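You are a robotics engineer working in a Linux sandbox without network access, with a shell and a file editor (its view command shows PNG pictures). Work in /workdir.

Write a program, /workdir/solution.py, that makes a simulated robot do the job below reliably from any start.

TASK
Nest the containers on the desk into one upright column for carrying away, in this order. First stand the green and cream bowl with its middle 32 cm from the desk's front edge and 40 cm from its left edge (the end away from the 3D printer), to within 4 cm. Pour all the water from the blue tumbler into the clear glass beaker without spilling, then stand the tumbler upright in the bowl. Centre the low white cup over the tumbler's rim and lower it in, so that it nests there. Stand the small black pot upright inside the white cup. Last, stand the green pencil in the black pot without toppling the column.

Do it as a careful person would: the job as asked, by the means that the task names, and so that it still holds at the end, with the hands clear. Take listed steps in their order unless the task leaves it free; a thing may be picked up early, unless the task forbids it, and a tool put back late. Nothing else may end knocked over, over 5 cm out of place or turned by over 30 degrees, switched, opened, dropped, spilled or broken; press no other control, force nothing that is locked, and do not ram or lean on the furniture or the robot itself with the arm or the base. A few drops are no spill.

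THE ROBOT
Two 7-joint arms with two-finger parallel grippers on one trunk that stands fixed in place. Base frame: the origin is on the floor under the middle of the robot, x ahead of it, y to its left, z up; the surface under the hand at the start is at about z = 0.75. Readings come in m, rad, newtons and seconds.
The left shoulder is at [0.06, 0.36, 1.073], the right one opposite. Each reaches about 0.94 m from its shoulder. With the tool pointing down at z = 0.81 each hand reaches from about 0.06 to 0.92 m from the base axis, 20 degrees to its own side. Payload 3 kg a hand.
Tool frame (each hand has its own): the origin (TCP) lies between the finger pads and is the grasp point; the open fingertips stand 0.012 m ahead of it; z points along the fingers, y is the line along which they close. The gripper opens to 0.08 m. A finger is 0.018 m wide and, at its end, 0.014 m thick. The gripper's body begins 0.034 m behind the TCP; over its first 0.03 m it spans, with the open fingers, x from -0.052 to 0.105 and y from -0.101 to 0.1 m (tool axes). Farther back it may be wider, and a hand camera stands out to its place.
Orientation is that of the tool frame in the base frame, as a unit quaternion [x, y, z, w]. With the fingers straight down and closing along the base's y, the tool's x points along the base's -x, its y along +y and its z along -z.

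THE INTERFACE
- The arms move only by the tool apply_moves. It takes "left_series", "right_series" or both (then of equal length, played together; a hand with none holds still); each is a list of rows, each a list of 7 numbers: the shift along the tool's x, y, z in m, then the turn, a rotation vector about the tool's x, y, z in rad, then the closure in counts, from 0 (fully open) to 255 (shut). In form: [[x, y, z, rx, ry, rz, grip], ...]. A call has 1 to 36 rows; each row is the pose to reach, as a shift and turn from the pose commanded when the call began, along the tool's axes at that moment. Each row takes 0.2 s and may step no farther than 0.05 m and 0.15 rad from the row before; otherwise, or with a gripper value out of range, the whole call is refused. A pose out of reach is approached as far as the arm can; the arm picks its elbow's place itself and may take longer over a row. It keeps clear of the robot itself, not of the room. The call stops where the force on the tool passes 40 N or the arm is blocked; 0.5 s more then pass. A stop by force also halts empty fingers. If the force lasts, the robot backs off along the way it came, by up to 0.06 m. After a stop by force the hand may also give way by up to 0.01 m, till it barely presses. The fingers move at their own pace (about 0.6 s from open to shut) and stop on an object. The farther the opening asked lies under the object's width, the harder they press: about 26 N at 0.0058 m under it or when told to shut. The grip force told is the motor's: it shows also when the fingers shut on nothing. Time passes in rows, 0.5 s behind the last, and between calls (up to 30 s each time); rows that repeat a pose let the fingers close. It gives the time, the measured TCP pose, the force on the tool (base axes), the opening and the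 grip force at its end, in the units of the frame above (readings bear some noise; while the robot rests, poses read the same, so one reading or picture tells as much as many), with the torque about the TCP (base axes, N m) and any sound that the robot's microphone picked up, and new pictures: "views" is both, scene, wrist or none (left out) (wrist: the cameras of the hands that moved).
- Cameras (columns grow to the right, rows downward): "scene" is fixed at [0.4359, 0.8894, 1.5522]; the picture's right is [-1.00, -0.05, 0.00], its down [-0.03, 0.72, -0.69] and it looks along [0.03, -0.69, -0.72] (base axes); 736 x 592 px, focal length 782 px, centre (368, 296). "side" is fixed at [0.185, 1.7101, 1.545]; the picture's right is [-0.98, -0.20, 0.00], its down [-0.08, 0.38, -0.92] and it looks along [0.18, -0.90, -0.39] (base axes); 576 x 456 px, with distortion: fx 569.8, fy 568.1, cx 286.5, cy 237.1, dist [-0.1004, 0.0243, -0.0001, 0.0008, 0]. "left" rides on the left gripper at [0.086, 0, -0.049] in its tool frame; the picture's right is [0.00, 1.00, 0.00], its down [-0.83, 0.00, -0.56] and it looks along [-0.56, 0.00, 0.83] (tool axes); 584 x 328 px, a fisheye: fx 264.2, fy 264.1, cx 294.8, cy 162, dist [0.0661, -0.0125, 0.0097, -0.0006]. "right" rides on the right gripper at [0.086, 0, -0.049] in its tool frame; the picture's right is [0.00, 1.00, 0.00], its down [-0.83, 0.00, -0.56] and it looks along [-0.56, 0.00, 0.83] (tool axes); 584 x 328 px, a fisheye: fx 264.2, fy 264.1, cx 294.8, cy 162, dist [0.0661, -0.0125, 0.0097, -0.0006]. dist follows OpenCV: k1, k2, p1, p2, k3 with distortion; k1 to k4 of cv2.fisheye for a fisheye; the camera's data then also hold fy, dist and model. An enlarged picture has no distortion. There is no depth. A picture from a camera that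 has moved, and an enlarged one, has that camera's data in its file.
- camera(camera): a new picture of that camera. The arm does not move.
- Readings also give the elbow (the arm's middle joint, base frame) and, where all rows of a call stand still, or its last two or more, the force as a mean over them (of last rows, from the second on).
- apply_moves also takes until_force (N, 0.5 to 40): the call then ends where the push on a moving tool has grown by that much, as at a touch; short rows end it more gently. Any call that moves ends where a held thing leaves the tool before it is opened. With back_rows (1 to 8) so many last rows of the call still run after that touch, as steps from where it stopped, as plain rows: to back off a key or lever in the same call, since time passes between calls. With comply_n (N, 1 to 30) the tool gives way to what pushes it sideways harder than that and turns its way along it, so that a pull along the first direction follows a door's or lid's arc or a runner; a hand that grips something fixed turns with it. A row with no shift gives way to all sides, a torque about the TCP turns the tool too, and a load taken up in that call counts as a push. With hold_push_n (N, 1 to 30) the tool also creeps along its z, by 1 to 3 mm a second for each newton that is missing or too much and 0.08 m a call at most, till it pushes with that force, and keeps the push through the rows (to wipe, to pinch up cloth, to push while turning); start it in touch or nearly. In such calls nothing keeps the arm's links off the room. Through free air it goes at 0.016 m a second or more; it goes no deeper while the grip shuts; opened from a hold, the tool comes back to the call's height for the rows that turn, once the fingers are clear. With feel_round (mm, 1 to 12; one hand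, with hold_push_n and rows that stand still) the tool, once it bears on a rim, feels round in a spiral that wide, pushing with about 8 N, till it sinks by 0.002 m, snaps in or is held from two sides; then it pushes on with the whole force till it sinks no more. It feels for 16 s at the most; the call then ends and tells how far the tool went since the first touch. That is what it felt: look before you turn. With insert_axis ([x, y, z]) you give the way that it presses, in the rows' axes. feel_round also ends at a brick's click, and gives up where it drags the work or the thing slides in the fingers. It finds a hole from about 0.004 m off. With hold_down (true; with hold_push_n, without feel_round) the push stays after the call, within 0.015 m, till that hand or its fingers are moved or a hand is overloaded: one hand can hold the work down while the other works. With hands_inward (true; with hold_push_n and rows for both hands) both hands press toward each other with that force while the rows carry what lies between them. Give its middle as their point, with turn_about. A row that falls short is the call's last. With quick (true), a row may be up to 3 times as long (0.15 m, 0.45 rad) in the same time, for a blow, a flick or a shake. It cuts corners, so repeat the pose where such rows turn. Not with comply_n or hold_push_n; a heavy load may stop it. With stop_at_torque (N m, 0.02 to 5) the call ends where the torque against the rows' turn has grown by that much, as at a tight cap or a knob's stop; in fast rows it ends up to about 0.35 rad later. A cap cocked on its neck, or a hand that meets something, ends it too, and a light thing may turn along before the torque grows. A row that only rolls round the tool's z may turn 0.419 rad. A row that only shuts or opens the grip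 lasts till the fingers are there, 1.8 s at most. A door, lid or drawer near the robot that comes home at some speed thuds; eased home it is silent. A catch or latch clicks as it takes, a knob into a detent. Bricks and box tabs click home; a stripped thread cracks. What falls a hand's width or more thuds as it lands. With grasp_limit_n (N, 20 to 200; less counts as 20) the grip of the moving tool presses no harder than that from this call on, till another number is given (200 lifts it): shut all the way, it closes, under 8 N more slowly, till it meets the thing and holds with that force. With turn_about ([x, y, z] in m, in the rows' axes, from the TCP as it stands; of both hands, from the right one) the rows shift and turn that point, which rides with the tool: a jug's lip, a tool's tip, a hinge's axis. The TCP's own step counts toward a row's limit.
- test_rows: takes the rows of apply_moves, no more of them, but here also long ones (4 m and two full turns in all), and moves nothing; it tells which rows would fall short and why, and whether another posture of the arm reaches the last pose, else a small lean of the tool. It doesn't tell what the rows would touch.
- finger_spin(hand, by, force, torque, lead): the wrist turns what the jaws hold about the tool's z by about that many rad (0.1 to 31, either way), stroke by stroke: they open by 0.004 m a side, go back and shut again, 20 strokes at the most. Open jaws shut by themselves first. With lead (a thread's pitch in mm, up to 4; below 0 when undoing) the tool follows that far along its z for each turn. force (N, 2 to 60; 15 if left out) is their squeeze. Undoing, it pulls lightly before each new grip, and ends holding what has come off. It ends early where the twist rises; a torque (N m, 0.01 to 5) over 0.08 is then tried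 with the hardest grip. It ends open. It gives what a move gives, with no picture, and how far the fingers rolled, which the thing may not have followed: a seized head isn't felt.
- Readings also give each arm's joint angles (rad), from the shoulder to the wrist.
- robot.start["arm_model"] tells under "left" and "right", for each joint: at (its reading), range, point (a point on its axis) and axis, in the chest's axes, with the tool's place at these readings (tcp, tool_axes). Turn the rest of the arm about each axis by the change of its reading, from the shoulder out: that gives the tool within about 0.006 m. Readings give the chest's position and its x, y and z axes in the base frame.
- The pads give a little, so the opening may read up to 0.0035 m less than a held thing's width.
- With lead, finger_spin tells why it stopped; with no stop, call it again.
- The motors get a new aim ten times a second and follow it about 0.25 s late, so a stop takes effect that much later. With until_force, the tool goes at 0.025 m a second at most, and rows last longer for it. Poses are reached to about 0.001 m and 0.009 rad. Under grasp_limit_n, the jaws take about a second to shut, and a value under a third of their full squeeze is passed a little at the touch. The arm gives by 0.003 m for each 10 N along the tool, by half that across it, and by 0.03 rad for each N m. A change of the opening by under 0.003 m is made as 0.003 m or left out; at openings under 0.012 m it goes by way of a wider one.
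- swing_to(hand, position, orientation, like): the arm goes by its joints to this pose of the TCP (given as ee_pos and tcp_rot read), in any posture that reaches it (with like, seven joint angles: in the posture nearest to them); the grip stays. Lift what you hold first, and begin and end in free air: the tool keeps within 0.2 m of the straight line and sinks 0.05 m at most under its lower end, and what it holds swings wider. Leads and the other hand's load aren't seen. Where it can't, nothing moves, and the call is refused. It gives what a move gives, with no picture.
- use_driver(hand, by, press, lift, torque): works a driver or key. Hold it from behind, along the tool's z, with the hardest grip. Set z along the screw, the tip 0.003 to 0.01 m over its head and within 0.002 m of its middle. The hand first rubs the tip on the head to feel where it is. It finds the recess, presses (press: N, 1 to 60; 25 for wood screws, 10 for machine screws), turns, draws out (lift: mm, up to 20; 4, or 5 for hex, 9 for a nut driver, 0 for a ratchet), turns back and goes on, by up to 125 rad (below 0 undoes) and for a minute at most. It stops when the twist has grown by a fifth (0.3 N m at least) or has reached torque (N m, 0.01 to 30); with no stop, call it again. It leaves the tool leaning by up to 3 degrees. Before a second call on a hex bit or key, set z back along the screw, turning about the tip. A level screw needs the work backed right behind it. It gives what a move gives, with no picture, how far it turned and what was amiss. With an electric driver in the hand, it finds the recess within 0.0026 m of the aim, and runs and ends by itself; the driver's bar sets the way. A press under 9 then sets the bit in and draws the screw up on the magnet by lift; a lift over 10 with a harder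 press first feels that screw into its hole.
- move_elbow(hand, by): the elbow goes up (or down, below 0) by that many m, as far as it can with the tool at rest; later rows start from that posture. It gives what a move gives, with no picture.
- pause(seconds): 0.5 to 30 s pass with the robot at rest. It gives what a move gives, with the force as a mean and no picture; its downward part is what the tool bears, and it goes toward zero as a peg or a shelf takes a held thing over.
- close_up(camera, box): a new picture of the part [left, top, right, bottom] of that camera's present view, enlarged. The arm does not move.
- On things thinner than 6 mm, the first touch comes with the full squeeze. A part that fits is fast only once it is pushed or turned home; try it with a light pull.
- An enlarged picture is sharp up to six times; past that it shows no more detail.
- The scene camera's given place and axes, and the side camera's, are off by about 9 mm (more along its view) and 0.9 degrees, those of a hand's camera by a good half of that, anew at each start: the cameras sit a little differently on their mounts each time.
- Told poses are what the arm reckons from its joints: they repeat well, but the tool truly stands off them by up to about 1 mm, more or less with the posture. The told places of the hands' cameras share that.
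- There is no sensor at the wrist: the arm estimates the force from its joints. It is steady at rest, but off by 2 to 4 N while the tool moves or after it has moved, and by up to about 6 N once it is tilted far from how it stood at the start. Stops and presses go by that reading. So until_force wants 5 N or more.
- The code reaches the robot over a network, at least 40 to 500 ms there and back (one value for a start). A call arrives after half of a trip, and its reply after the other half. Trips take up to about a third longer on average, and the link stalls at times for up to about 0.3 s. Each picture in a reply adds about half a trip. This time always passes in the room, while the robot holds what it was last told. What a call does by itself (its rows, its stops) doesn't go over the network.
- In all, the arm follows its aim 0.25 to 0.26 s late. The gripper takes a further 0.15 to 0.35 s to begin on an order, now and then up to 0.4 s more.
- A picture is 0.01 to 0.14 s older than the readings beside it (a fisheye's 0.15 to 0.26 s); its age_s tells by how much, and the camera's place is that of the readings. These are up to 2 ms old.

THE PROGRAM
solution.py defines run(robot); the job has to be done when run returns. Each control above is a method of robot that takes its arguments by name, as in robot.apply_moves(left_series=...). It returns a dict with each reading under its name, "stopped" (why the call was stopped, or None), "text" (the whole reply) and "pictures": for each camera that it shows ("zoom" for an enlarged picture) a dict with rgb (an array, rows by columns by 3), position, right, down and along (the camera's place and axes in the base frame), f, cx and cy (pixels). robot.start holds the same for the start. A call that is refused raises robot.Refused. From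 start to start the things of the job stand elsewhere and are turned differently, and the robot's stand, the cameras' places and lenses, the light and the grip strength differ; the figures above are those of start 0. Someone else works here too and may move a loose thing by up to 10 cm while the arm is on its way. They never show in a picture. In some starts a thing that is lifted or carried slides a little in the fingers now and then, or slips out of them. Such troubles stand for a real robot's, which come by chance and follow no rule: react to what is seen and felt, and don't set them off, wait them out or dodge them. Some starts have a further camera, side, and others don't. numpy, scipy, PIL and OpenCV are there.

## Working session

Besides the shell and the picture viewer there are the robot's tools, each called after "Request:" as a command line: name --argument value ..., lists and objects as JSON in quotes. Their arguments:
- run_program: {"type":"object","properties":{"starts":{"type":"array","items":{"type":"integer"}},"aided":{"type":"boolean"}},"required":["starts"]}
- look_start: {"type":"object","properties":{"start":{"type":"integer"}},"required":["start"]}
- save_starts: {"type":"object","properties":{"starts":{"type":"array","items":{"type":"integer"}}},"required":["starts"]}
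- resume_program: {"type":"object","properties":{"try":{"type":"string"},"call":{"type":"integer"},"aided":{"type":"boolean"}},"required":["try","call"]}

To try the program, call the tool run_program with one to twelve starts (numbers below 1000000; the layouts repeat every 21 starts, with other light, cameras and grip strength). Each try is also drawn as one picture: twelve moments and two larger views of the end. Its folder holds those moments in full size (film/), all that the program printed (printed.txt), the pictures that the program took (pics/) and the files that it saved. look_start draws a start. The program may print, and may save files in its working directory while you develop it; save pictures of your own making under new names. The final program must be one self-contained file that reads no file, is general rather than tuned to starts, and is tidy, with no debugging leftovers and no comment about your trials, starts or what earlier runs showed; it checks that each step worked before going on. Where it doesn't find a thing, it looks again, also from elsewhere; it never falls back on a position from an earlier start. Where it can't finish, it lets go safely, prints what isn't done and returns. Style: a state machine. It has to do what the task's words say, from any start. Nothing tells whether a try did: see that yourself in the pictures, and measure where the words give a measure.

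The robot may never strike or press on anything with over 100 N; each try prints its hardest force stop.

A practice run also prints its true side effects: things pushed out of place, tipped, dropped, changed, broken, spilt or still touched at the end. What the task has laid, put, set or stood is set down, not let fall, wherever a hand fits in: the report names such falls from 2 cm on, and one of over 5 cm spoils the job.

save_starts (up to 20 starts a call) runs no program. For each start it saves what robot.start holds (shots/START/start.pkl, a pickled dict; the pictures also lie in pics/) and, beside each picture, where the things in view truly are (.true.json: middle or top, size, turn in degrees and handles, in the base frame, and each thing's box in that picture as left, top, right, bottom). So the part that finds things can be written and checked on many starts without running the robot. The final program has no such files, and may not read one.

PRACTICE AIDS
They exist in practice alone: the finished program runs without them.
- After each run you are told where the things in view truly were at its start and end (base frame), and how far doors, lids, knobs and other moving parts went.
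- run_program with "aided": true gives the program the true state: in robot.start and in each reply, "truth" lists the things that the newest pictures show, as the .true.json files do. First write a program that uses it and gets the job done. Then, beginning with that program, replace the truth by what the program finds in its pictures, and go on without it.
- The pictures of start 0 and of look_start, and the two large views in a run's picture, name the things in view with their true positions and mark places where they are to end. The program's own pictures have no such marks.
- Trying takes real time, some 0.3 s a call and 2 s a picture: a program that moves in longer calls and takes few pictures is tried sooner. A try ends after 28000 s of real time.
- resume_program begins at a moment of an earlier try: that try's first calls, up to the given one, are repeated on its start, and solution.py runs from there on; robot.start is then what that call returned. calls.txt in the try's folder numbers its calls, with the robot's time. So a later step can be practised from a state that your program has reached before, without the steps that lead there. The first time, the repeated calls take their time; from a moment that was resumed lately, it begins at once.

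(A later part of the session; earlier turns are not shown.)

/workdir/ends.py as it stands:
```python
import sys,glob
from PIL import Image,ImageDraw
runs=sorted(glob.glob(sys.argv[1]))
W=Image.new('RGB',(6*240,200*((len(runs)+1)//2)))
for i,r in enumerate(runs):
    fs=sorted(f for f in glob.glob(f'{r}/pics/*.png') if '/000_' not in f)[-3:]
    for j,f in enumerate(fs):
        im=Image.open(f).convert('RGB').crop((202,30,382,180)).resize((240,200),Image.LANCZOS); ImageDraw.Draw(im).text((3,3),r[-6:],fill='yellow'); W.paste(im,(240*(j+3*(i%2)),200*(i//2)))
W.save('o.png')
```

View /workdir/o.png

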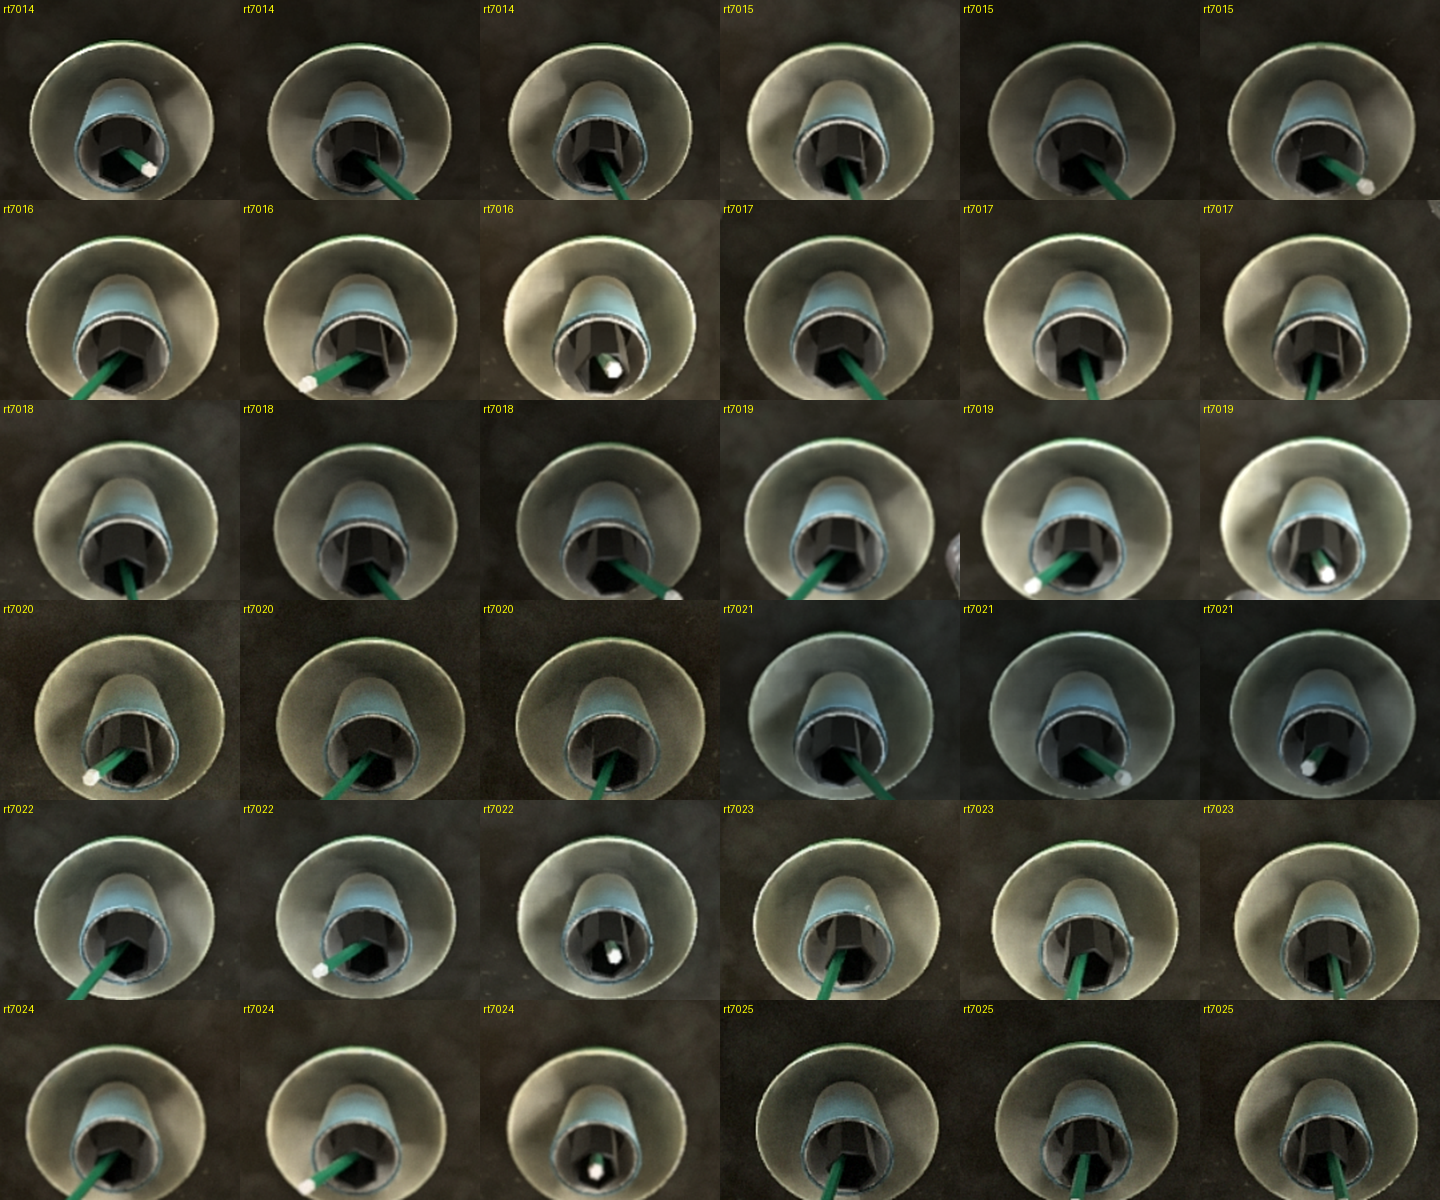

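Request:
run_program --starts '[7026,7027,7028,7029,7030,7031,7032,7033,7034,158302,463777,729541]'

```text
start 7026: the program ran to its end; ended at 447 s after 199 calls; force stops 0; side effects: none; picture: runs/039_start7026/film.png
truly, at the start (base frame, m): bowl middle [0.767, -0.096, 0.783], turned 172.0 degrees; black desk top top [0.65, 0.12, 0.75], turned -90.0 degrees; water tumbler middle [0.427, 0.171, 0.798], turned 91.0 degrees; lab beaker middle [0.61, 0.292, 0.797], turned -82.0 degrees; bowl top [0.767, -0.096, 0.754], turned 172.0 degrees; desiccant cup middle [0.582, 0.05, 0.773], turned 174.0 degrees; printed pot middle [0.504, -0.056, 0.779], turned 159.0 degrees; silica cup top [0.582, 0.05, 0.754], turned 174.0 degrees; pencil middle [0.577, -0.124, 0.754], turned -108.0 degrees; tool stand top [0.504, -0.056, 0.754], turned 159.0 degrees; print head lead middle [0.616, -0.309, 1.046]; filament middle [0.606, -0.474, 1.144]; spray button middle [0.578, -0.19, 0.858], slid to -0.0 (shut 0.0, open 0.004); print head middle [0.588, -0.378, 0.925], slid to 0.0 (shut 0.0, open 0.17); gantry end stop middle [0.663, -0.274, 0.886], slid to -0.0 (shut 0.0, open 0.002); printer gantry middle [0.639, -0.408, 0.941], slid to -0.0 (shut 0.0, open 0.2)
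truly, at the end (base frame, m): bowl middle [0.671, 0.102, 0.783], turned 173.0 degrees; black desk top top [0.65, 0.12, 0.75], turned -90.0 degrees; water tumbler middle [0.67, 0.102, 0.802], turned 68.0 degrees; lab beaker middle [0.61, 0.292, 0.797], turned -82.0 degrees; bowl top [0.671, 0.102, 0.754], turned 173.0 degrees; desiccant cup middle [0.671, 0.102, 0.825], turned -164.0 degrees; printed pot middle [0.669, 0.103, 0.836], turned 160.0 degrees; silica cup top [0.671, 0.102, 0.807], turned -164.0 degrees; pencil middle [0.658, 0.094, 0.868], turned 48.0 degrees; tool stand top [0.669, 0.103, 0.811], turned 160.0 degrees; filament middle [0.606, -0.474, 1.144]; home key middle [0.471, -0.627, 0.803], slid to -0.0 (shut 0.0, open 0.002); file key middle [0.471, -0.659, 0.803], slid to -0.0 (shut 0.0, open 0.002); print key middle [0.489, -0.627, 0.811], slid to -0.0 (shut 0.0, open 0.002); preheat key middle [0.489, -0.659, 0.811], slid to -0.0 (shut 0.0, open 0.002)
truly, parts that move: spray button slides from 0 (shut) to 4 (open) mm: -0 at the start, -0 to -0 on the way, -0 at the end; print head slides from 0 (shut) to 170 (open) mm: 0 at the start, 0 to 0 on the way, 0 at the end; gantry end stop slides from 0 (shut) to 2 (open) mm: -0 at the start, -0 to -0 on the way, -0 at the end; printer gantry slides from 0 (shut) to 200 (open) mm: -0 at the start, -0 to -0 on the way, -0 at the end; home key slides from 0 (shut) to 2 (open) mm: -0 at the start, -0 to -0 on the way, -0 at the end; file key slides from 0 (shut) to 2 (open) mm: -0 at the start, -0 to -0 on the way, -0 at the end; print key slides from 0 (shut) to 2 (open) mm: -0 at the start, -0 to -0 on the way, -0 at the end; preheat key slides from 0 (shut) to 2 (open) mm: -0 at the start, -0 to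 -0 on the way, -0 at the end
SURVEY
PLACE_BOWL
MAKE_ROOM
PLACE_BOWL
POUR
  setback: the tumbler slid in the fingers
RECOVER
SURVEY
POUR
STAND_TUMBLER
NEST_CUP
STAND_POT
STAND_PENCIL
INSPECT
DONE
The column stands.

start 7027: the program ran to its end; ended at 291 s after 141 calls; force stops 0; side effects: none; picture: runs/039_start7027/film.png
truly, at the start (base frame, m): bowl middle [0.72, -0.149, 0.783], turned -153.0 degrees; black desk top top [0.6, 0.07, 0.75], turned -90.0 degrees; water tumbler middle [0.394, 0.137, 0.798], turned 66.0 degrees; lab beaker middle [0.65, 0.272, 0.797], turned -133.0 degrees; bowl top [0.72, -0.149, 0.754], turned -153.0 degrees; desiccant cup middle [0.375, -0.244, 0.773], turned 45.0 degrees; printed pot middle [0.46, -0.177, 0.779], turned -13.0 degrees; silica cup top [0.375, -0.244, 0.754], turned 45.0 degrees; pencil middle [0.527, -0.174, 0.754], turned -108.0 degrees; tool stand top [0.46, -0.177, 0.754], turned -13.0 degrees; print head lead middle [0.566, -0.359, 1.046]; filament middle [0.556, -0.524, 1.144]; gantry end stop middle [0.613, -0.324, 0.886], slid to -0.0 (shut 0.0, open 0.002); gantry lead middle [0.711, -0.319, 0.896]; print head middle [0.538, -0.428, 0.925], slid to 0.0 (shut 0.0, open 0.17); printer gantry middle [0.589, -0.458, 0.941], slid to -0.0 (shut 0.0, open 0.2)
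truly, at the end (base frame, m): bowl middle [0.623, 0.053, 0.783], turned -150.0 degrees; black desk top top [0.6, 0.07, 0.75], turned -90.0 degrees; water tumbler middle [0.624, 0.054, 0.802], turned 66.0 degrees; lab beaker middle [0.65, 0.272, 0.797], turned -133.0 degrees; bowl top [0.623, 0.053, 0.754], turned -150.0 degrees; desiccant cup middle [0.624, 0.054, 0.825], turned 40.0 degrees; printed pot middle [0.624, 0.051, 0.836], turned -15.0 degrees; silica cup top [0.624, 0.054, 0.807], turned 40.0 degrees; pencil middle [0.614, 0.042, 0.868], turned 45.0 degrees; tool stand top [0.624, 0.051, 0.811], turned -15.0 degrees; filament middle [0.556, -0.524, 1.144]; taped box flap middle [0.473, 0.787, 0.878], turned to 238.0 degrees (shut 0.0, open 255.0); home key middle [0.421, -0.677, 0.803], slid to -0.0 (shut 0.0, open 0.002); print key middle [0.439, -0.677, 0.811], slid to -0.0 (shut 0.0, open 0.002); file key middle [0.421, -0.709, 0.803], slid to -0.0 (shut 0.0, open 0.002); preheat key middle [0.439, -0.709, 0.811], slid to -0.0 (shut 0.0, open 0.002)
truly, parts that move: gantry end stop slides from 0 (shut) to 2 (open) mm: -0 at the start, -0 to -0 on the way, -0 at the end; print head slides from 0 (shut) to 170 (open) mm: 0 at the start, 0 to 0 on the way, 0 at the end; printer gantry slides from 0 (shut) to 200 (open) mm: -0 at the start, -0 to -0 on the way, -0 at the end; home key slides from 0 (shut) to 2 (open) mm: -0 at the start, -0 to -0 on the way, -0 at the end; print key slides from 0 (shut) to 2 (open) mm: -0 at the start, -0 to -0 on the way, -0 at the end; file key slides from 0 (shut) to 2 (open) mm: -0 at the start, -0 to -0 on the way, -0 at the end; taped box flap turns from 0 (shut) to 255 (open) degrees: 238 at the start, 238 to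 238 on the way, 238 at the end; preheat key slides from 0 (shut) to 2 (open) mm: -0 at the start, -0 to -0 on the way, -0 at the end
SURVEY
PLACE_BOWL
POUR
STAND_TUMBLER
NEST_CUP
STAND_POT
STAND_PENCIL
INSPECT
DONE
The column stands.

start 7028: the program ran to its end; ended at 341 s after 165 calls; force stops 0; side effects: none; picture: runs/039_start7028/film.png
truly, at the start (base frame, m): bowl middle [0.813, -0.104, 0.783], turned -173.0 degrees; black desk top top [0.7, 0.02, 0.75], turned -90.0 degrees; water tumbler middle [0.425, -0.05, 0.798], turned 86.0 degrees; lab beaker middle [0.76, 0.334, 0.797], turned 152.0 degrees; bowl top [0.813, -0.104, 0.754], turned -173.0 degrees; desiccant cup middle [0.727, -0.29, 0.773], turned -105.0 degrees; printed pot middle [0.493, -0.292, 0.779], turned -5.0 degrees; silica cup top [0.727, -0.29, 0.754], turned -105.0 degrees; pencil middle [0.627, -0.224, 0.754], turned -108.0 degrees; tool stand top [0.493, -0.292, 0.754], turned -5.0 degrees; print head lead middle [0.665, -0.409, 1.046]; head end stop middle [0.655, -0.432, 0.942], slid to -0.0 (shut 0.0, open 0.002); print head middle [0.638, -0.478, 0.925], slid to 0.0 (shut 0.0, open 0.17); spray button middle [0.628, -0.29, 0.858], slid to -0.0 (shut 0.0, open 0.004); filament middle [0.656, -0.574, 1.144]; parts bin middle [1.013, 0.174, 1.262], turned -90.0 degrees
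truly, at the end (base frame, m): bowl middle [0.718, 0.002, 0.783], turned 173.0 degrees; black desk top top [0.7, 0.02, 0.75], turned -90.0 degrees; water tumbler middle [0.718, 0.002, 0.802], turned 44.0 degrees; lab beaker middle [0.76, 0.334, 0.797], turned 152.0 degrees; bowl top [0.718, 0.002, 0.754], turned 173.0 degrees; desiccant cup middle [0.718, 0.003, 0.833], turned -45.0 degrees; printed pot middle [0.721, -0.001, 0.843], turned 16.0 degrees; silica cup top [0.718, 0.004, 0.815], turned -45.0 degrees; pencil middle [0.712, 0.007, 0.876], turned -42.0 degrees; tool stand top [0.72, 0.0, 0.818], turned 16.0 degrees; filament middle [0.656, -0.574, 1.144]
truly, parts that move: head end stop slides from 0 (shut) to 2 (open) mm: -0 at the start, -0 to -0 on the way, -0 at the end; print head slides from 0 (shut) to 170 (open) mm: 0 at the start, 0 to 0 on the way, 0 at the end; spray button slides from 0 (shut) to 4 (open) mm: -0 at the start, -0 to -0 on the way, -0 at the end; gantry end stop slides from 0 (shut) to 2 (open) mm: -0 at the start, -0 to -0 on the way, -0 at the end; printer power switch turns from -12 (shut) to 12 (open) degrees: -12 at the start, -12 to -12 on the way, -12 at the end
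SURVEY
PLACE_BOWL
POUR
STAND_TUMBLER
NEST_CUP
STAND_POT
STAND_PENCIL
INSPECT
DONE
The column stands.

start 7029: the program ran to its end; ended at 312 s after 153 calls; force stops 0; side effects: none; picture: runs/039_start7029/film.png
truly, at the start (base frame, m): bowl middle [0.699, 0.053, 0.783], turned -108.0 degrees; black desk top top [0.6, 0.12, 0.75], turned -90.0 degrees; water tumbler middle [0.393, 0.178, 0.798], turned -81.0 degrees; lab beaker middle [0.654, 0.39, 0.797], turned 10.0 degrees; bowl top [0.699, 0.053, 0.754], turned -108.0 degrees; desiccant cup middle [0.511, 0.15, 0.773], turned -54.0 degrees; printed pot middle [0.434, -0.118, 0.779], turned 180.0 degrees; silica cup top [0.511, 0.15, 0.754], turned -54.0 degrees; pencil middle [0.527, -0.124, 0.754], turned -108.0 degrees; tool stand top [0.434, -0.118, 0.754], turned 180.0 degrees; print head lead middle [0.566, -0.309, 1.046]; head end stop middle [0.555, -0.332, 0.942], slid to -0.0 (shut 0.0, open 0.002); spray button middle [0.528, -0.19, 0.858], slid to -0.0 (shut 0.0, open 0.004); tape roll middle [0.891, 0.276, 1.262], turned -90.0 degrees; gantry end stop middle [0.613, -0.274, 0.886], slid to -0.0 (shut 0.0, open 0.002); filament middle [0.556, -0.474, 1.144]
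truly, at the end (base frame, m): bowl middle [0.627, 0.1, 0.783], turned -113.0 degrees; black desk top top [0.6, 0.12, 0.75], turned -90.0 degrees; water tumbler middle [0.626, 0.1, 0.802], turned -84.0 degrees; lab beaker middle [0.654, 0.39, 0.797], turned 10.0 degrees; bowl top [0.627, 0.1, 0.754], turned -113.0 degrees; desiccant cup middle [0.627, 0.1, 0.825], turned -58.0 degrees; printed pot middle [0.626, 0.101, 0.835], turned -180.0 degrees; silica cup top [0.627, 0.1, 0.806], turned -58.0 degrees; pencil middle [0.619, 0.09, 0.868], turned 59.0 degrees; tool stand top [0.627, 0.101, 0.81], turned -180.0 degrees; filament middle [0.556, -0.474, 1.144]; home key middle [0.421, -0.627, 0.803], slid to -0.0 (shut 0.0, open 0.002); print key middle [0.439, -0.627, 0.811], slid to -0.0 (shut 0.0, open 0.002); file key middle [0.421, -0.659, 0.803], slid to -0.0 (shut 0.0, open 0.002); preheat key middle [0.439, -0.659, 0.811], slid to -0.0 (shut 0.0, open 0.002); taped box flap middle [0.473, 0.837, 0.878], turned to 238.0 degrees (shut 0.0, open 255.0)
truly, parts that move: head end stop slides from 0 (shut) to 2 (open) mm: -0 at the start, -0 to -0 on the way, -0 at the end; spray button slides from 0 (shut) to 4 (open) mm: -0 at the start, -0 to -0 on the way, -0 at the end; gantry end stop slides from 0 (shut) to 2 (open) mm: -0 at the start, -0 to -0 on the way, -0 at the end; home key slides from 0 (shut) to 2 (open) mm: -0 at the start, -0 to -0 on the way, -0 at the end; print key slides from 0 (shut) to 2 (open) mm: -0 at the start, -0 to -0 on the way, -0 at the end; file key slides from 0 (shut) to 2 (open) mm: -0 at the start, -0 to -0 on the way, -0 at the end; preheat key slides from 0 (shut) to 2 (open) mm: -0 at the start, -0 to -0 on the way, -0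 at the end; taped box flap turns from 0 (shut) to 255 (open) degrees: 238 at the start, 238 to 238 on the way, 238 at the end
SURVEY
PLACE_BOWL
POUR
STAND_TUMBLER
NEST_CUP
STAND_POT
STAND_PENCIL
INSPECT
DONE
The column stands.

start 7030: the program ran to its end; ended at 278 s after 146 calls; force stops 0; side effects: none; picture: runs/039_start7030/film.png
truly, at the start (base frame, m): bowl middle [0.744, -0.032, 0.783], turned 114.0 degrees; black desk top top [0.65, 0.02, 0.75], turned -90.0 degrees; water tumbler middle [0.548, 0.174, 0.798], turned -22.0 degrees; lab beaker middle [0.435, 0.197, 0.797], turned 26.0 degrees; bowl top [0.744, -0.032, 0.754], turned 114.0 degrees; desiccant cup middle [0.543, -0.004, 0.773], turned 76.0 degrees; printed pot middle [0.425, -0.003, 0.779], turned -3.0 degrees; silica cup top [0.543, -0.004, 0.754], turned 76.0 degrees; pencil middle [0.577, -0.224, 0.754], turned -108.0 degrees; tool stand top [0.425, -0.003, 0.754], turned -3.0 degrees; print head lead middle [0.615, -0.409, 1.046]; parts bin middle [0.963, -0.162, 1.262], turned -90.0 degrees; parts bin middle [0.963, -0.055, 1.262], turned -90.0 degrees; spray button middle [0.578, -0.29, 0.858], slid to -0.0 (shut 0.0, open 0.004); gantry end stop middle [0.663, -0.374, 0.886], slid to -0.0 (shut 0.0, open 0.002); gantry lead middle [0.761, -0.369, 0.896]
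truly, at the end (base frame, m): bowl middle [0.672, 0.003, 0.783], turned 138.0 degrees; black desk top top [0.65, 0.02, 0.75], turned -90.0 degrees; water tumbler middle [0.671, 0.002, 0.802], turned -81.0 degrees; lab beaker middle [0.435, 0.197, 0.797], turned 26.0 degrees; bowl top [0.672, 0.003, 0.754], turned 138.0 degrees; desiccant cup middle [0.671, 0.002, 0.831], turned 78.0 degrees; printed pot middle [0.671, 0.002, 0.841], turned -4.0 degrees; silica cup top [0.672, 0.003, 0.812], turned 78.0 degrees; pencil middle [0.667, -0.011, 0.875], turned 82.0 degrees; tool stand top [0.671, 0.002, 0.816], turned -4.0 degrees; filament middle [0.606, -0.574, 1.144]; taped box flap middle [0.523, 0.737, 0.878], turned to 238.0 degrees (shut 0.0, open 255.0); home key middle [0.471, -0.727, 0.803], slid to -0.0 (shut 0.0, open 0.002); print head lead middle [0.615, -0.409, 1.046]; print head middle [0.588, -0.478, 0.925], slid to 0.0 (shut 0.0, open 0.17); print key middle [0.489, -0.727, 0.811], slid to -0.0 (shut 0.0, open 0.002)
truly, parts that move: spray button slides from 0 (shut) to 4 (open) mm: -0 at the start, -0 to -0 on the way, -0 at the end; gantry end stop slides from 0 (shut) to 2 (open) mm: -0 at the start, -0 to -0 on the way, -0 at the end; home key slides from 0 (shut) to 2 (open) mm: -0 at the start, -0 to -0 on the way, -0 at the end; print head slides from 0 (shut) to 170 (open) mm: 0 at the start, 0 to 0 on the way, 0 at the end; right box flap turns from 0 (shut) to 255 (open) degrees: 246 at the start, 246 to 246 on the way, 246 at the end; taped box flap turns from 0 (shut) to 255 (open) degrees: 238 at the start, 238 to 238 on the way, 238 at the end; print key slides from 0 (shut) to 2 (open) mm: -0 at the start, -0 to -0 on the way, -0 at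 the end; printer power switch turns from -12 (shut) to 12 (open) degrees: -12 at the start, -12 to -12 on the way, -12 at the end
SURVEY
PLACE_BOWL
POUR
STAND_TUMBLER
NEST_CUP
STAND_POT
STAND_PENCIL
INSPECT
DONE
The column stands.

start 7031: the program ran to its end; ended at 369 s after 153 calls; force stops 0; side effects: none; picture: runs/039_start7031/film.png
truly, at the start (base frame, m): bowl middle [0.775, -0.13, 0.783], turned 161.0 degrees; black desk top top [0.65, 0.07, 0.75], turned -90.0 degrees; water tumbler middle [0.444, 0.231, 0.798], turned 165.0 degrees; lab beaker middle [0.742, 0.271, 0.797], turned 98.0 degrees; bowl top [0.775, -0.13, 0.754], turned 161.0 degrees; desiccant cup middle [0.549, 0.019, 0.773], turned -140.0 degrees; printed pot middle [0.456, 0.046, 0.779], turned -71.0 degrees; silica cup top [0.549, 0.019, 0.754], turned -140.0 degrees; pencil middle [0.577, -0.174, 0.754], turned -108.0 degrees; tool stand top [0.456, 0.046, 0.754], turned -71.0 degrees; print head lead middle [0.616, -0.359, 1.046]; spray button middle [0.578, -0.24, 0.858], slid to -0.0 (shut 0.0, open 0.004); gantry end stop middle [0.663, -0.324, 0.886], slid to -0.0 (shut 0.0, open 0.002); gantry lead middle [0.761, -0.318, 0.896]; parts bin middle [0.963, -0.112, 1.262], turned -90.0 degrees; print head middle [0.588, -0.428, 0.925], slid to 0.0 (shut 0.0, open 0.17)
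truly, at the end (base frame, m): bowl middle [0.677, 0.055, 0.783], turned 144.0 degrees; black desk top top [0.65, 0.07, 0.75], turned -90.0 degrees; water tumbler middle [0.677, 0.056, 0.802], turned 124.0 degrees; lab beaker middle [0.742, 0.271, 0.797], turned 98.0 degrees; bowl top [0.677, 0.055, 0.754], turned 144.0 degrees; desiccant cup middle [0.677, 0.056, 0.825], turned -133.0 degrees; printed pot middle [0.678, 0.056, 0.835], turned -71.0 degrees; silica cup top [0.677, 0.055, 0.807], turned -133.0 degrees; pencil middle [0.673, 0.069, 0.868], turned -61.0 degrees; tool stand top [0.678, 0.056, 0.81], turned -71.0 degrees; filament middle [0.606, -0.524, 1.144]; home key middle [0.471, -0.677, 0.803], slid to -0.0 (shut 0.0, open 0.002); taped box flap middle [0.523, 0.787, 0.878], turned to 238.0 degrees (shut 0.0, open 255.0); print key middle [0.489, -0.677, 0.811], slid to -0.0 (shut 0.0, open 0.002); file key middle [0.471, -0.709, 0.803], slid to -0.0 (shut 0.0, open 0.002); preheat key middle [0.489, -0.709, 0.811], slid to -0.0 (shut 0.0, open 0.002)
truly, parts that move: spray button slides from 0 (shut) to 4 (open) mm: -0 at the start, -0 to -0 on the way, -0 at the end; gantry end stop slides from 0 (shut) to 2 (open) mm: -0 at the start, -0 to -0 on the way, -0 at the end; print head slides from 0 (shut) to 170 (open) mm: 0 at the start, 0 to 0 on the way, 0 at the end; home key slides from 0 (shut) to 2 (open) mm: -0 at the start, -0 to -0 on the way, -0 at the end; print key slides from 0 (shut) to 2 (open) mm: -0 at the start, -0 to -0 on the way, -0 at the end; file key slides from 0 (shut) to 2 (open) mm: -0 at the start, -0 to -0 on the way, -0 at the end; taped box flap turns from 0 (shut) to 255 (open) degrees: 238 at the start, 238 to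 238 on the way, 238 at the end; preheat key slides from 0 (shut) to 2 (open) mm: -0 at the start, -0 to -0 on the way, -0 at the end
SURVEY
PLACE_BOWL
POUR
STAND_TUMBLER
NEST_CUP
STAND_POT
STAND_PENCIL
INSPECT
DONE
The column stands.

start 7032: the program ran to its end; ended at 345 s after 180 calls; force stops 0; side effects: none; picture: runs/039_start7032/film.png
truly, at the start (base frame, m): bowl middle [0.773, -0.176, 0.783], turned -170.0 degrees; black desk top top [0.7, 0.07, 0.75], turned -90.0 degrees; water tumbler middle [0.586, 0.251, 0.798], turned 151.0 degrees; lab beaker middle [0.758, 0.22, 0.797], turned 3.0 degrees; bowl top [0.773, -0.176, 0.754], turned -170.0 degrees; desiccant cup middle [0.623, 0.024, 0.773], turned -16.0 degrees; printed pot middle [0.534, -0.043, 0.779], turned -153.0 degrees; silica cup top [0.623, 0.024, 0.754], turned -16.0 degrees; pencil middle [0.627, -0.174, 0.754], turned -108.0 degrees; tool stand top [0.534, -0.043, 0.754], turned -153.0 degrees; print head lead middle [0.666, -0.359, 1.046]; filament middle [0.656, -0.524, 1.144]; rubber foot middle [0.96, -0.143, 1.242], turned -90.0 degrees; spray button middle [0.628, -0.24, 0.858], slid to -0.0 (shut 0.0, open 0.004); gantry end stop middle [0.713, -0.324, 0.886], slid to -0.0 (shut 0.0, open 0.002); print head middle [0.638, -0.428, 0.925], slid to 0.0 (shut 0.0, open 0.17)
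truly, at the end (base frame, m): bowl middle [0.717, 0.047, 0.783], turned -146.0 degrees; black desk top top [0.7, 0.07, 0.75], turned -90.0 degrees; water tumbler middle [0.718, 0.048, 0.802], turned 105.0 degrees; lab beaker middle [0.758, 0.22, 0.797], turned 3.0 degrees; bowl top [0.717, 0.047, 0.754], turned -146.0 degrees; desiccant cup middle [0.718, 0.048, 0.826], turned -23.0 degrees; printed pot middle [0.718, 0.048, 0.836], turned -151.0 degrees; silica cup top [0.719, 0.048, 0.807], turned -23.0 degrees; pencil middle [0.719, 0.061, 0.869], turned -104.0 degrees; tool stand top [0.718, 0.048, 0.811], turned -151.0 degrees; filament middle [0.656, -0.524, 1.144]
truly, parts that move: spray button slides from 0 (shut) to 4 (open) mm: -0 at the start, -0 to -0 on the way, -0 at the end; gantry end stop slides from 0 (shut) to 2 (open) mm: -0 at the start, -0 to -0 on the way, -0 at the end; print head slides from 0 (shut) to 170 (open) mm: 0 at the start, 0 to 0 on the way, 0 at the end; head end stop slides from 0 (shut) to 2 (open) mm: -0 at the start, -0 to -0 on the way, -0 at the end; printer power switch turns from -12 (shut) to 12 (open) degrees: -12 at the start, -12 to -12 on the way, -12 at the end
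SURVEY
PLACE_BOWL
MAKE_ROOM
PLACE_BOWL
POUR
STAND_TUMBLER
NEST_CUP
STAND_POT
STAND_PENCIL
INSPECT
DONE
The column stands.

start 7033: the program ran to its end; ended at 318 s after 158 calls; force stops 0; side effects: none; picture: runs/039_start7033/film.png
truly, at the start (base frame, m): bowl middle [0.845, -0.041, 0.783], turned 37.0 degrees; black desk top top [0.7, 0.02, 0.75], turned -90.0 degrees; water tumbler middle [0.489, 0.163, 0.798], turned -21.0 degrees; lab beaker middle [0.749, 0.347, 0.797], turned 142.0 degrees; bowl top [0.845, -0.041, 0.754], turned 37.0 degrees; desiccant cup middle [0.808, -0.219, 0.773], turned 100.0 degrees; printed pot middle [0.533, -0.215, 0.779], turned -175.0 degrees; silica cup top [0.808, -0.219, 0.754], turned 100.0 degrees; pencil middle [0.627, -0.224, 0.754], turned -108.0 degrees; tool stand top [0.533, -0.215, 0.754], turned -175.0 degrees; print head lead middle [0.665, -0.409, 1.046]; spray button middle [0.628, -0.29, 0.858], slid to -0.0 (shut 0.0, open 0.004); gantry end stop middle [0.713, -0.374, 0.886], slid to -0.0 (shut 0.0, open 0.002); print head middle [0.638, -0.478, 0.925], slid to 0.0 (shut 0.0, open 0.17); filament middle [0.656, -0.574, 1.144]; printer gantry middle [0.689, -0.508, 0.941], slid to -0.0 (shut 0.0, open 0.2)
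truly, at the end (base frame, m): bowl middle [0.72, -0.002, 0.783], turned 35.0 degrees; black desk top top [0.7, 0.02, 0.75], turned -90.0 degrees; water tumbler middle [0.719, -0.002, 0.802], turned -65.0 degrees; lab beaker middle [0.749, 0.347, 0.797], turned 142.0 degrees; bowl top [0.72, -0.002, 0.754], turned 35.0 degrees; desiccant cup middle [0.719, -0.002, 0.833], turned 131.0 degrees; printed pot middle [0.722, -0.001, 0.844], turned 179.0 degrees; silica cup top [0.719, -0.002, 0.815], turned 131.0 degrees; pencil middle [0.729, 0.01, 0.876], turned -121.0 degrees; tool stand top [0.722, -0.001, 0.819], turned 179.0 degrees; filament middle [0.656, -0.574, 1.144]
truly, parts that move: spray button slides from 0 (shut) to 4 (open) mm: -0 at the start, -0 to -0 on the way, -0 at the end; gantry end stop slides from 0 (shut) to 2 (open) mm: -0 at the start, -0 to -0 on the way, -0 at the end; print head slides from 0 (shut) to 170 (open) mm: 0 at the start, 0 to 0 on the way, 0 at the end; printer gantry slides from 0 (shut) to 200 (open) mm: -0 at the start, -0 to -0 on the way, -0 at the end; right box flap turns from 0 (shut) to 255 (open) degrees: 246 at the start, 246 to 246 on the way, 246 at the end; printer power switch turns from -12 (shut) to 12 (open) degrees: -12 at the start, -12 to -12 on the way, -12 at the end
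SURVEY
PLACE_BOWL
POUR
STAND_TUMBLER
NEST_CUP
STAND_POT
STAND_PENCIL
INSPECT
DONE
The column stands.

start 7034: the program ran to its end; ended at 288 s after 146 calls; force stops 0; side effects: none; picture: runs/039_start7034/film.png
truly, at the start (base frame, m): bowl middle [0.803, 0.059, 0.783], turned -40.0 degrees; black desk top top [0.7, 0.12, 0.75], turned -90.0 degrees; water tumbler middle [0.505, 0.321, 0.798], turned -121.0 degrees; lab beaker middle [0.736, 0.384, 0.797], turned 76.0 degrees; bowl top [0.803, 0.059, 0.754], turned -40.0 degrees; desiccant cup middle [0.457, 0.049, 0.773], turned -65.0 degrees; printed pot middle [0.527, 0.164, 0.779], turned -143.0 degrees; silica cup top [0.457, 0.049, 0.754], turned -65.0 degrees; pencil middle [0.627, -0.124, 0.754], turned -108.0 degrees; tool stand top [0.527, 0.164, 0.754], turned -143.0 degrees; print head lead middle [0.666, -0.309, 1.046]; spray button middle [0.628, -0.19, 0.858], slid to -0.0 (shut 0.0, open 0.004); filament middle [0.656, -0.474, 1.144]; gantry end stop middle [0.713, -0.274, 0.886], slid to -0.0 (shut 0.0, open 0.002); print head middle [0.638, -0.378, 0.925], slid to 0.0 (shut 0.0, open 0.17); pennant key tag middle [0.558, 0.408, 0.753], turned -137.0 degrees
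truly, at the end (base frame, m): bowl middle [0.713, 0.096, 0.783], turned -45.0 degrees; black desk top top [0.7, 0.12, 0.75], turned -90.0 degrees; water tumbler middle [0.713, 0.097, 0.802], turned -151.0 degrees; lab beaker middle [0.736, 0.384, 0.797], turned 76.0 degrees; bowl top [0.713, 0.096, 0.754], turned -45.0 degrees; desiccant cup middle [0.713, 0.097, 0.832], turned -68.0 degrees; printed pot middle [0.715, 0.093, 0.842], turned -135.0 degrees; silica cup top [0.714, 0.097, 0.813], turned -68.0 degrees; pencil middle [0.711, 0.106, 0.875], turned -92.0 degrees; tool stand top [0.715, 0.093, 0.817], turned -135.0 degrees; spray button middle [0.628, -0.19, 0.858], slid to -0.0 (shut 0.0, open 0.004); rubber foot middle [0.96, -0.093, 1.242], turned -90.0 degrees; parts bin middle [1.013, 0.045, 1.262], turned -90.0 degrees; tape roll middle [0.991, 0.276, 1.262], turned -90.0 degrees; wooden block middle [1.004, 0.278, 1.24], turned -90.0 degrees; fastener bag middle [1.027, 0.045, 1.262], turned -90.0 degrees
truly, parts that move: spray button slides from 0 (shut) to 4 (open) mm: -0 at the start, -0 to -0 on the way, -0 at the end; gantry end stop slides from 0 (shut) to 2 (open) mm: -0 at the start, -0 to -0 on the way, -0 at the end; print head slides from 0 (shut) to 170 (open) mm: 0 at the start, 0 to 0 on the way, 0 at the end; head end stop slides from 0 (shut) to 2 (open) mm: -0 at the start, -0 to -0 on the way, -0 at the end; right box flap turns from 0 (shut) to 255 (open) degrees: 246 at the start, 246 to 246 on the way, 246 at the end; printer power switch turns from -12 (shut) to 12 (open) degrees: -12 at the start, -12 to -12 on the way, -12 at the end
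SURVEY
PLACE_BOWL
POUR
STAND_TUMBLER
NEST_CUP
STAND_POT
STAND_PENCIL
INSPECT
DONE
The column stands.

start 158302: the program ran to its end; ended at 324 s after 160 calls; force stops 0; side effects: none; picture: runs/039_start158302/film.png
truly, at the start (base frame, m): bowl middle [0.727, -0.209, 0.783], turned -102.0 degrees; black desk top top [0.65, 0.02, 0.75], turned -90.0 degrees; water tumbler middle [0.395, 0.185, 0.798], turned 90.0 degrees; lab beaker middle [0.863, 0.068, 0.797], turned 88.0 degrees; bowl top [0.727, -0.209, 0.754], turned -102.0 degrees; desiccant cup middle [0.401, 0.051, 0.773], turned 126.0 degrees; printed pot middle [0.443, -0.11, 0.779], turned 129.0 degrees; silica cup top [0.401, 0.051, 0.754], turned 126.0 degrees; pencil middle [0.577, -0.224, 0.754], turned -108.0 degrees; tool stand top [0.443, -0.11, 0.754], turned 129.0 degrees; print head lead middle [0.615, -0.409, 1.046]; spray button middle [0.578, -0.29, 0.858], slid to -0.0 (shut 0.0, open 0.004); filament middle [0.606, -0.574, 1.144]; gantry end stop middle [0.663, -0.374, 0.886], slid to -0.0 (shut 0.0, open 0.002); print head middle [0.588, -0.478, 0.925], slid to 0.0 (shut 0.0, open 0.17); printer gantry middle [0.639, -0.508, 0.941], slid to -0.0 (shut 0.0, open 0.2)
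truly, at the end (base frame, m): bowl middle [0.668, 0.004, 0.783], turned -88.0 degrees; black desk top top [0.65, 0.02, 0.75], turned -90.0 degrees; water tumbler middle [0.67, 0.003, 0.802], turned -19.0 degrees; lab beaker middle [0.863, 0.068, 0.797], turned 88.0 degrees; bowl top [0.668, 0.004, 0.754], turned -88.0 degrees; desiccant cup middle [0.67, 0.003, 0.832], turned 127.0 degrees; printed pot middle [0.671, 0.004, 0.843], turned 135.0 degrees; silica cup top [0.67, 0.003, 0.814], turned 127.0 degrees; pencil middle [0.674, 0.017, 0.875], turned -105.0 degrees; tool stand top [0.671, 0.003, 0.818], turned 135.0 degrees; filament middle [0.606, -0.574, 1.144]; taped box flap middle [0.523, 0.737, 0.878], turned to 238.0 degrees (shut 0.0, open 255.0); home key middle [0.471, -0.727, 0.803], slid to -0.0 (shut 0.0, open 0.002); print head lead middle [0.615, -0.409, 1.046]; print head middle [0.588, -0.478, 0.925], slid to 0.0 (shut 0.0, open 0.17)
truly, parts that move: spray button slides from 0 (shut) to 4 (open) mm: -0 at the start, -0 to -0 on the way, -0 at the end; gantry end stop slides from 0 (shut) to 2 (open) mm: -0 at the start, -0 to -0 on the way, -0 at the end; print head slides from 0 (shut) to 170 (open) mm: 0 at the start, 0 to 0 on the way, 0 at the end; printer gantry slides from 0 (shut) to 200 (open) mm: -0 at the start, -0 to -0 on the way, -0 at the end; home key slides from 0 (shut) to 2 (open) mm: -0 at the start, -0 to -0 on the way, -0 at the end; right box flap turns from 0 (shut) to 255 (open) degrees: 246 at the start, 246 to 246 on the way, 246 at the end; taped box flap turns from 0 (shut) to 255 (open) degrees: 238 at the start, 238 to 238 on the way, 238 at the end; print key slides from 0 (shut) to 2 (open) mm: -0 at the start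, -0 to -0 on the way, -0 at the end
SURVEY
PLACE_BOWL
POUR
STAND_TUMBLER
NEST_CUP
STAND_POT
STAND_PENCIL
INSPECT
DONE
The column stands.

start 463777: the program ran to its end; ended at 285 s after 141 calls; force stops 0; side effects: none; picture: runs/039_start463777/film.png
truly, at the start (base frame, m): bowl middle [0.72, -0.149, 0.783], turned -153.0 degrees; black desk top top [0.6, 0.07, 0.75], turned -90.0 degrees; water tumbler middle [0.394, 0.137, 0.798], turned 66.0 degrees; lab beaker middle [0.65, 0.272, 0.797], turned -133.0 degrees; bowl top [0.72, -0.149, 0.754], turned -153.0 degrees; desiccant cup middle [0.375, -0.244, 0.773], turned 45.0 degrees; printed pot middle [0.46, -0.177, 0.779], turned -13.0 degrees; silica cup top [0.375, -0.244, 0.754], turned 45.0 degrees; pencil middle [0.527, -0.174, 0.754], turned -108.0 degrees; tool stand top [0.46, -0.177, 0.754], turned -13.0 degrees; print head lead middle [0.566, -0.359, 1.046]; filament middle [0.556, -0.524, 1.144]; tape roll middle [0.891, 0.226, 1.262], turned -90.0 degrees; parts bin middle [0.913, 0.224, 1.262], turned -90.0 degrees; abrasive pad middle [0.921, 0.182, 1.26], turned -90.0 degrees; printed test tower middle [0.82, 0.37, 0.871], turned -90.0 degrees
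truly, at the end (base frame, m): bowl middle [0.622, 0.054, 0.783], turned -150.0 degrees; black desk top top [0.6, 0.07, 0.75], turned -90.0 degrees; water tumbler middle [0.62, 0.053, 0.802], turned 66.0 degrees; lab beaker middle [0.65, 0.272, 0.797], turned -133.0 degrees; bowl top [0.622, 0.054, 0.754], turned -150.0 degrees; desiccant cup middle [0.62, 0.053, 0.825], turned 40.0 degrees; printed pot middle [0.62, 0.053, 0.836], turned -12.0 degrees; silica cup top [0.62, 0.053, 0.807], turned 40.0 degrees; pencil middle [0.611, 0.043, 0.868], turned 47.0 degrees; tool stand top [0.62, 0.052, 0.811], turned -12.0 degrees; filament middle [0.556, -0.524, 1.144]; taped box flap middle [0.473, 0.787, 0.878], turned to 238.0 degrees (shut 0.0, open 255.0); home key middle [0.421, -0.677, 0.803], slid to -0.0 (shut 0.0, open 0.002); print key middle [0.439, -0.677, 0.811], slid to -0.0 (shut 0.0, open 0.002); file key middle [0.421, -0.709, 0.803], slid to -0.0 (shut 0.0, open 0.002); preheat key middle [0.439, -0.709, 0.811], slid to -0.0 (shut 0.0, open 0.002)
truly, parts that move: home key slides from 0 (shut) to 2 (open) mm: -0 at the start, -0 to -0 on the way, -0 at the end; print key slides from 0 (shut) to 2 (open) mm: -0 at the start, -0 to -0 on the way, -0 at the end; file key slides from 0 (shut) to 2 (open) mm: -0 at the start, -0 to -0 on the way, -0 at the end; taped box flap turns from 0 (shut) to 255 (open) degrees: 238 at the start, 238 to 238 on the way, 238 at the end; preheat key slides from 0 (shut) to 2 (open) mm: -0 at the start, -0 to -0 on the way, -0 at the end; spray button slides from 0 (shut) to 4 (open) mm: -0 at the start, -0 to -0 on the way, -0 at the end; gantry end stop slides from 0 (shut) to 2 (open) mm: -0 at the start, -0 to -0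 on the way, -0 at the end; head end stop slides from 0 (shut) to 2 (open) mm: -0 at the start, -0 to -0 on the way, -0 at the end
SURVEY
PLACE_BOWL
POUR
STAND_TUMBLER
NEST_CUP
STAND_POT
STAND_PENCIL
INSPECT
DONE
The column stands.

start 729541: the program ran to its end; ended at 374 s after 170 calls; force stops 0; side effects: none; picture: runs/039_start729541/film.png
truly, at the start (base frame, m): bowl middle [0.701, -0.179, 0.783], turned -1.0 degrees; black desk top top [0.65, 0.02, 0.75], turned -90.0 degrees; water tumbler middle [0.437, 0.123, 0.798], turned 118.0 degrees; lab beaker middle [0.419, 0.248, 0.797], turned 30.0 degrees; bowl top [0.701, -0.179, 0.754], turned -1.0 degrees; desiccant cup middle [0.634, 0.007, 0.773], turned -75.0 degrees; printed pot middle [0.582, 0.132, 0.779], turned 163.0 degrees; silica cup top [0.634, 0.007, 0.754], turned -75.0 degrees; pencil middle [0.577, -0.224, 0.754], turned -108.0 degrees; tool stand top [0.582, 0.132, 0.754], turned 163.0 degrees; print head lead middle [0.615, -0.409, 1.046]; spray button middle [0.578, -0.29, 0.858], slid to -0.0 (shut 0.0, open 0.004); gantry end stop middle [0.663, -0.374, 0.886], slid to -0.0 (shut 0.0, open 0.002); gantry lead middle [0.761, -0.369, 0.896]; spray bottle middle [0.578, -0.29, 0.798], turned -142.0 degrees; print head middle [0.588, -0.478, 0.925], slid to 0.0 (shut 0.0, open 0.17)
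truly, at the end (base frame, m): bowl middle [0.676, 0.0, 0.783], turned -26.0 degrees; black desk top top [0.65, 0.02, 0.75], turned -90.0 degrees; water tumbler middle [0.677, 0.0, 0.802], turned 73.0 degrees; lab beaker middle [0.419, 0.248, 0.797], turned 30.0 degrees; bowl top [0.676, 0.0, 0.754], turned -26.0 degrees; desiccant cup middle [0.677, 0.001, 0.825], turned -81.0 degrees; printed pot middle [0.679, -0.001, 0.836], turned 162.0 degrees; silica cup top [0.678, 0.001, 0.807], turned -81.0 degrees; pencil middle [0.668, 0.005, 0.869], turned -44.0 degrees; tool stand top [0.679, -0.001, 0.811], turned 162.0 degrees; filament middle [0.606, -0.574, 1.144]; taped box flap middle [0.523, 0.737, 0.878], turned to 238.0 degrees (shut 0.0, open 255.0); print head lead middle [0.615, -0.409, 1.046]; home key middle [0.471, -0.727, 0.803], slid to -0.0 (shut 0.0, open 0.002); print head middle [0.588, -0.478, 0.925], slid to 0.0 (shut 0.0, open 0.17)
truly, parts that move: spray button slides from 0 (shut) to 4 (open) mm: -0 at the start, -0 to -0 on the way, -0 at the end; gantry end stop slides from 0 (shut) to 2 (open) mm: -0 at the start, -0 to -0 on the way, -0 at the end; print head slides from 0 (shut) to 170 (open) mm: 0 at the start, 0 to 0 on the way, 0 at the end; home key slides from 0 (shut) to 2 (open) mm: -0 at the start, -0 to -0 on the way, -0 at the end; right box flap turns from 0 (shut) to 255 (open) degrees: 246 at the start, 246 to 246 on the way, 246 at the end; taped box flap turns from 0 (shut) to 255 (open) degrees: 238 at the start, 238 to 238 on the way, 238 at the end; printer power switch turns from -12 (shut) to 12 (open) degrees: -12 at the start, -12 to -12 on the way, -12 at the end
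SURVEY
PLACE_BOWL
MAKE_ROOM
PLACE_BOWL
POUR
STAND_TUMBLER
NEST_CUP
STAND_POT
STAND_PENCIL
INSPECT
DONE
The column stands.
```

```bash
cd /workdir && python ends.py 'runs/039_*' && ls runs/039_start7026 runs/039_start7026/film && ls *.py
```

```text
runs/039_start7026:
calls.txt
film
film.png
pics
printed.txt
solution.py

runs/039_start7026/film:
00_0s.png
01_19s.png
02_44s.png
03_81s.png
04_107s.png
05_131s.png
06_165s.png
07_202s.png
08_265s.png
09_312s.png
10_388s.png
11_447s.png
cache_pen.py
dbg1.py
dbg2.py
dbg3.py
dbg4.py
dbg5.py
dev.py
drop.py
e1.py
e10.py
e2.py
e3.py
e4.py
e5.py
e6.py
e7.py
e8.py
e9.py
ed.py
ends.py
fall.py
fitik.py
last2.py
main.py
mont.py
ov.py
ov2.py
ovl.py
pv.py
sheet.py
shim.py
sim.py
sm.py
solution.py
solution_024.py
solution_031.py
solution_032.py
solution_038.py
t1.py
t10.py
t11.py
t12.py
t13.py
t14.py
t15.py
t16.py
t17.py
t18.py
t19.py
t2.py
t20.py
t21.py
t22.py
t23.py
t24.py
t25.py
t26.py
t27.py
t28.py
t29.py
t3.py
t30.py
t31.py
t32.py
t33.py
t34.py
t35.py
t36.py
t37.py
t38.py
t39.py
t4.py
t40.py
t41.py
t42.py
t43.py
t44.py
t45.py
t46.py
t47.py
t48.py
t49.py
t5.py
t50.py
t51.py
t52.py
t53.py
t54.py
t55.py
t56.py
t57.py
t6.py
t7.py
t8.py
t9.py
tab.py
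tab2.py
tidy3.py
tri.py
vt.py
wrap1.py
wrap2.py
```

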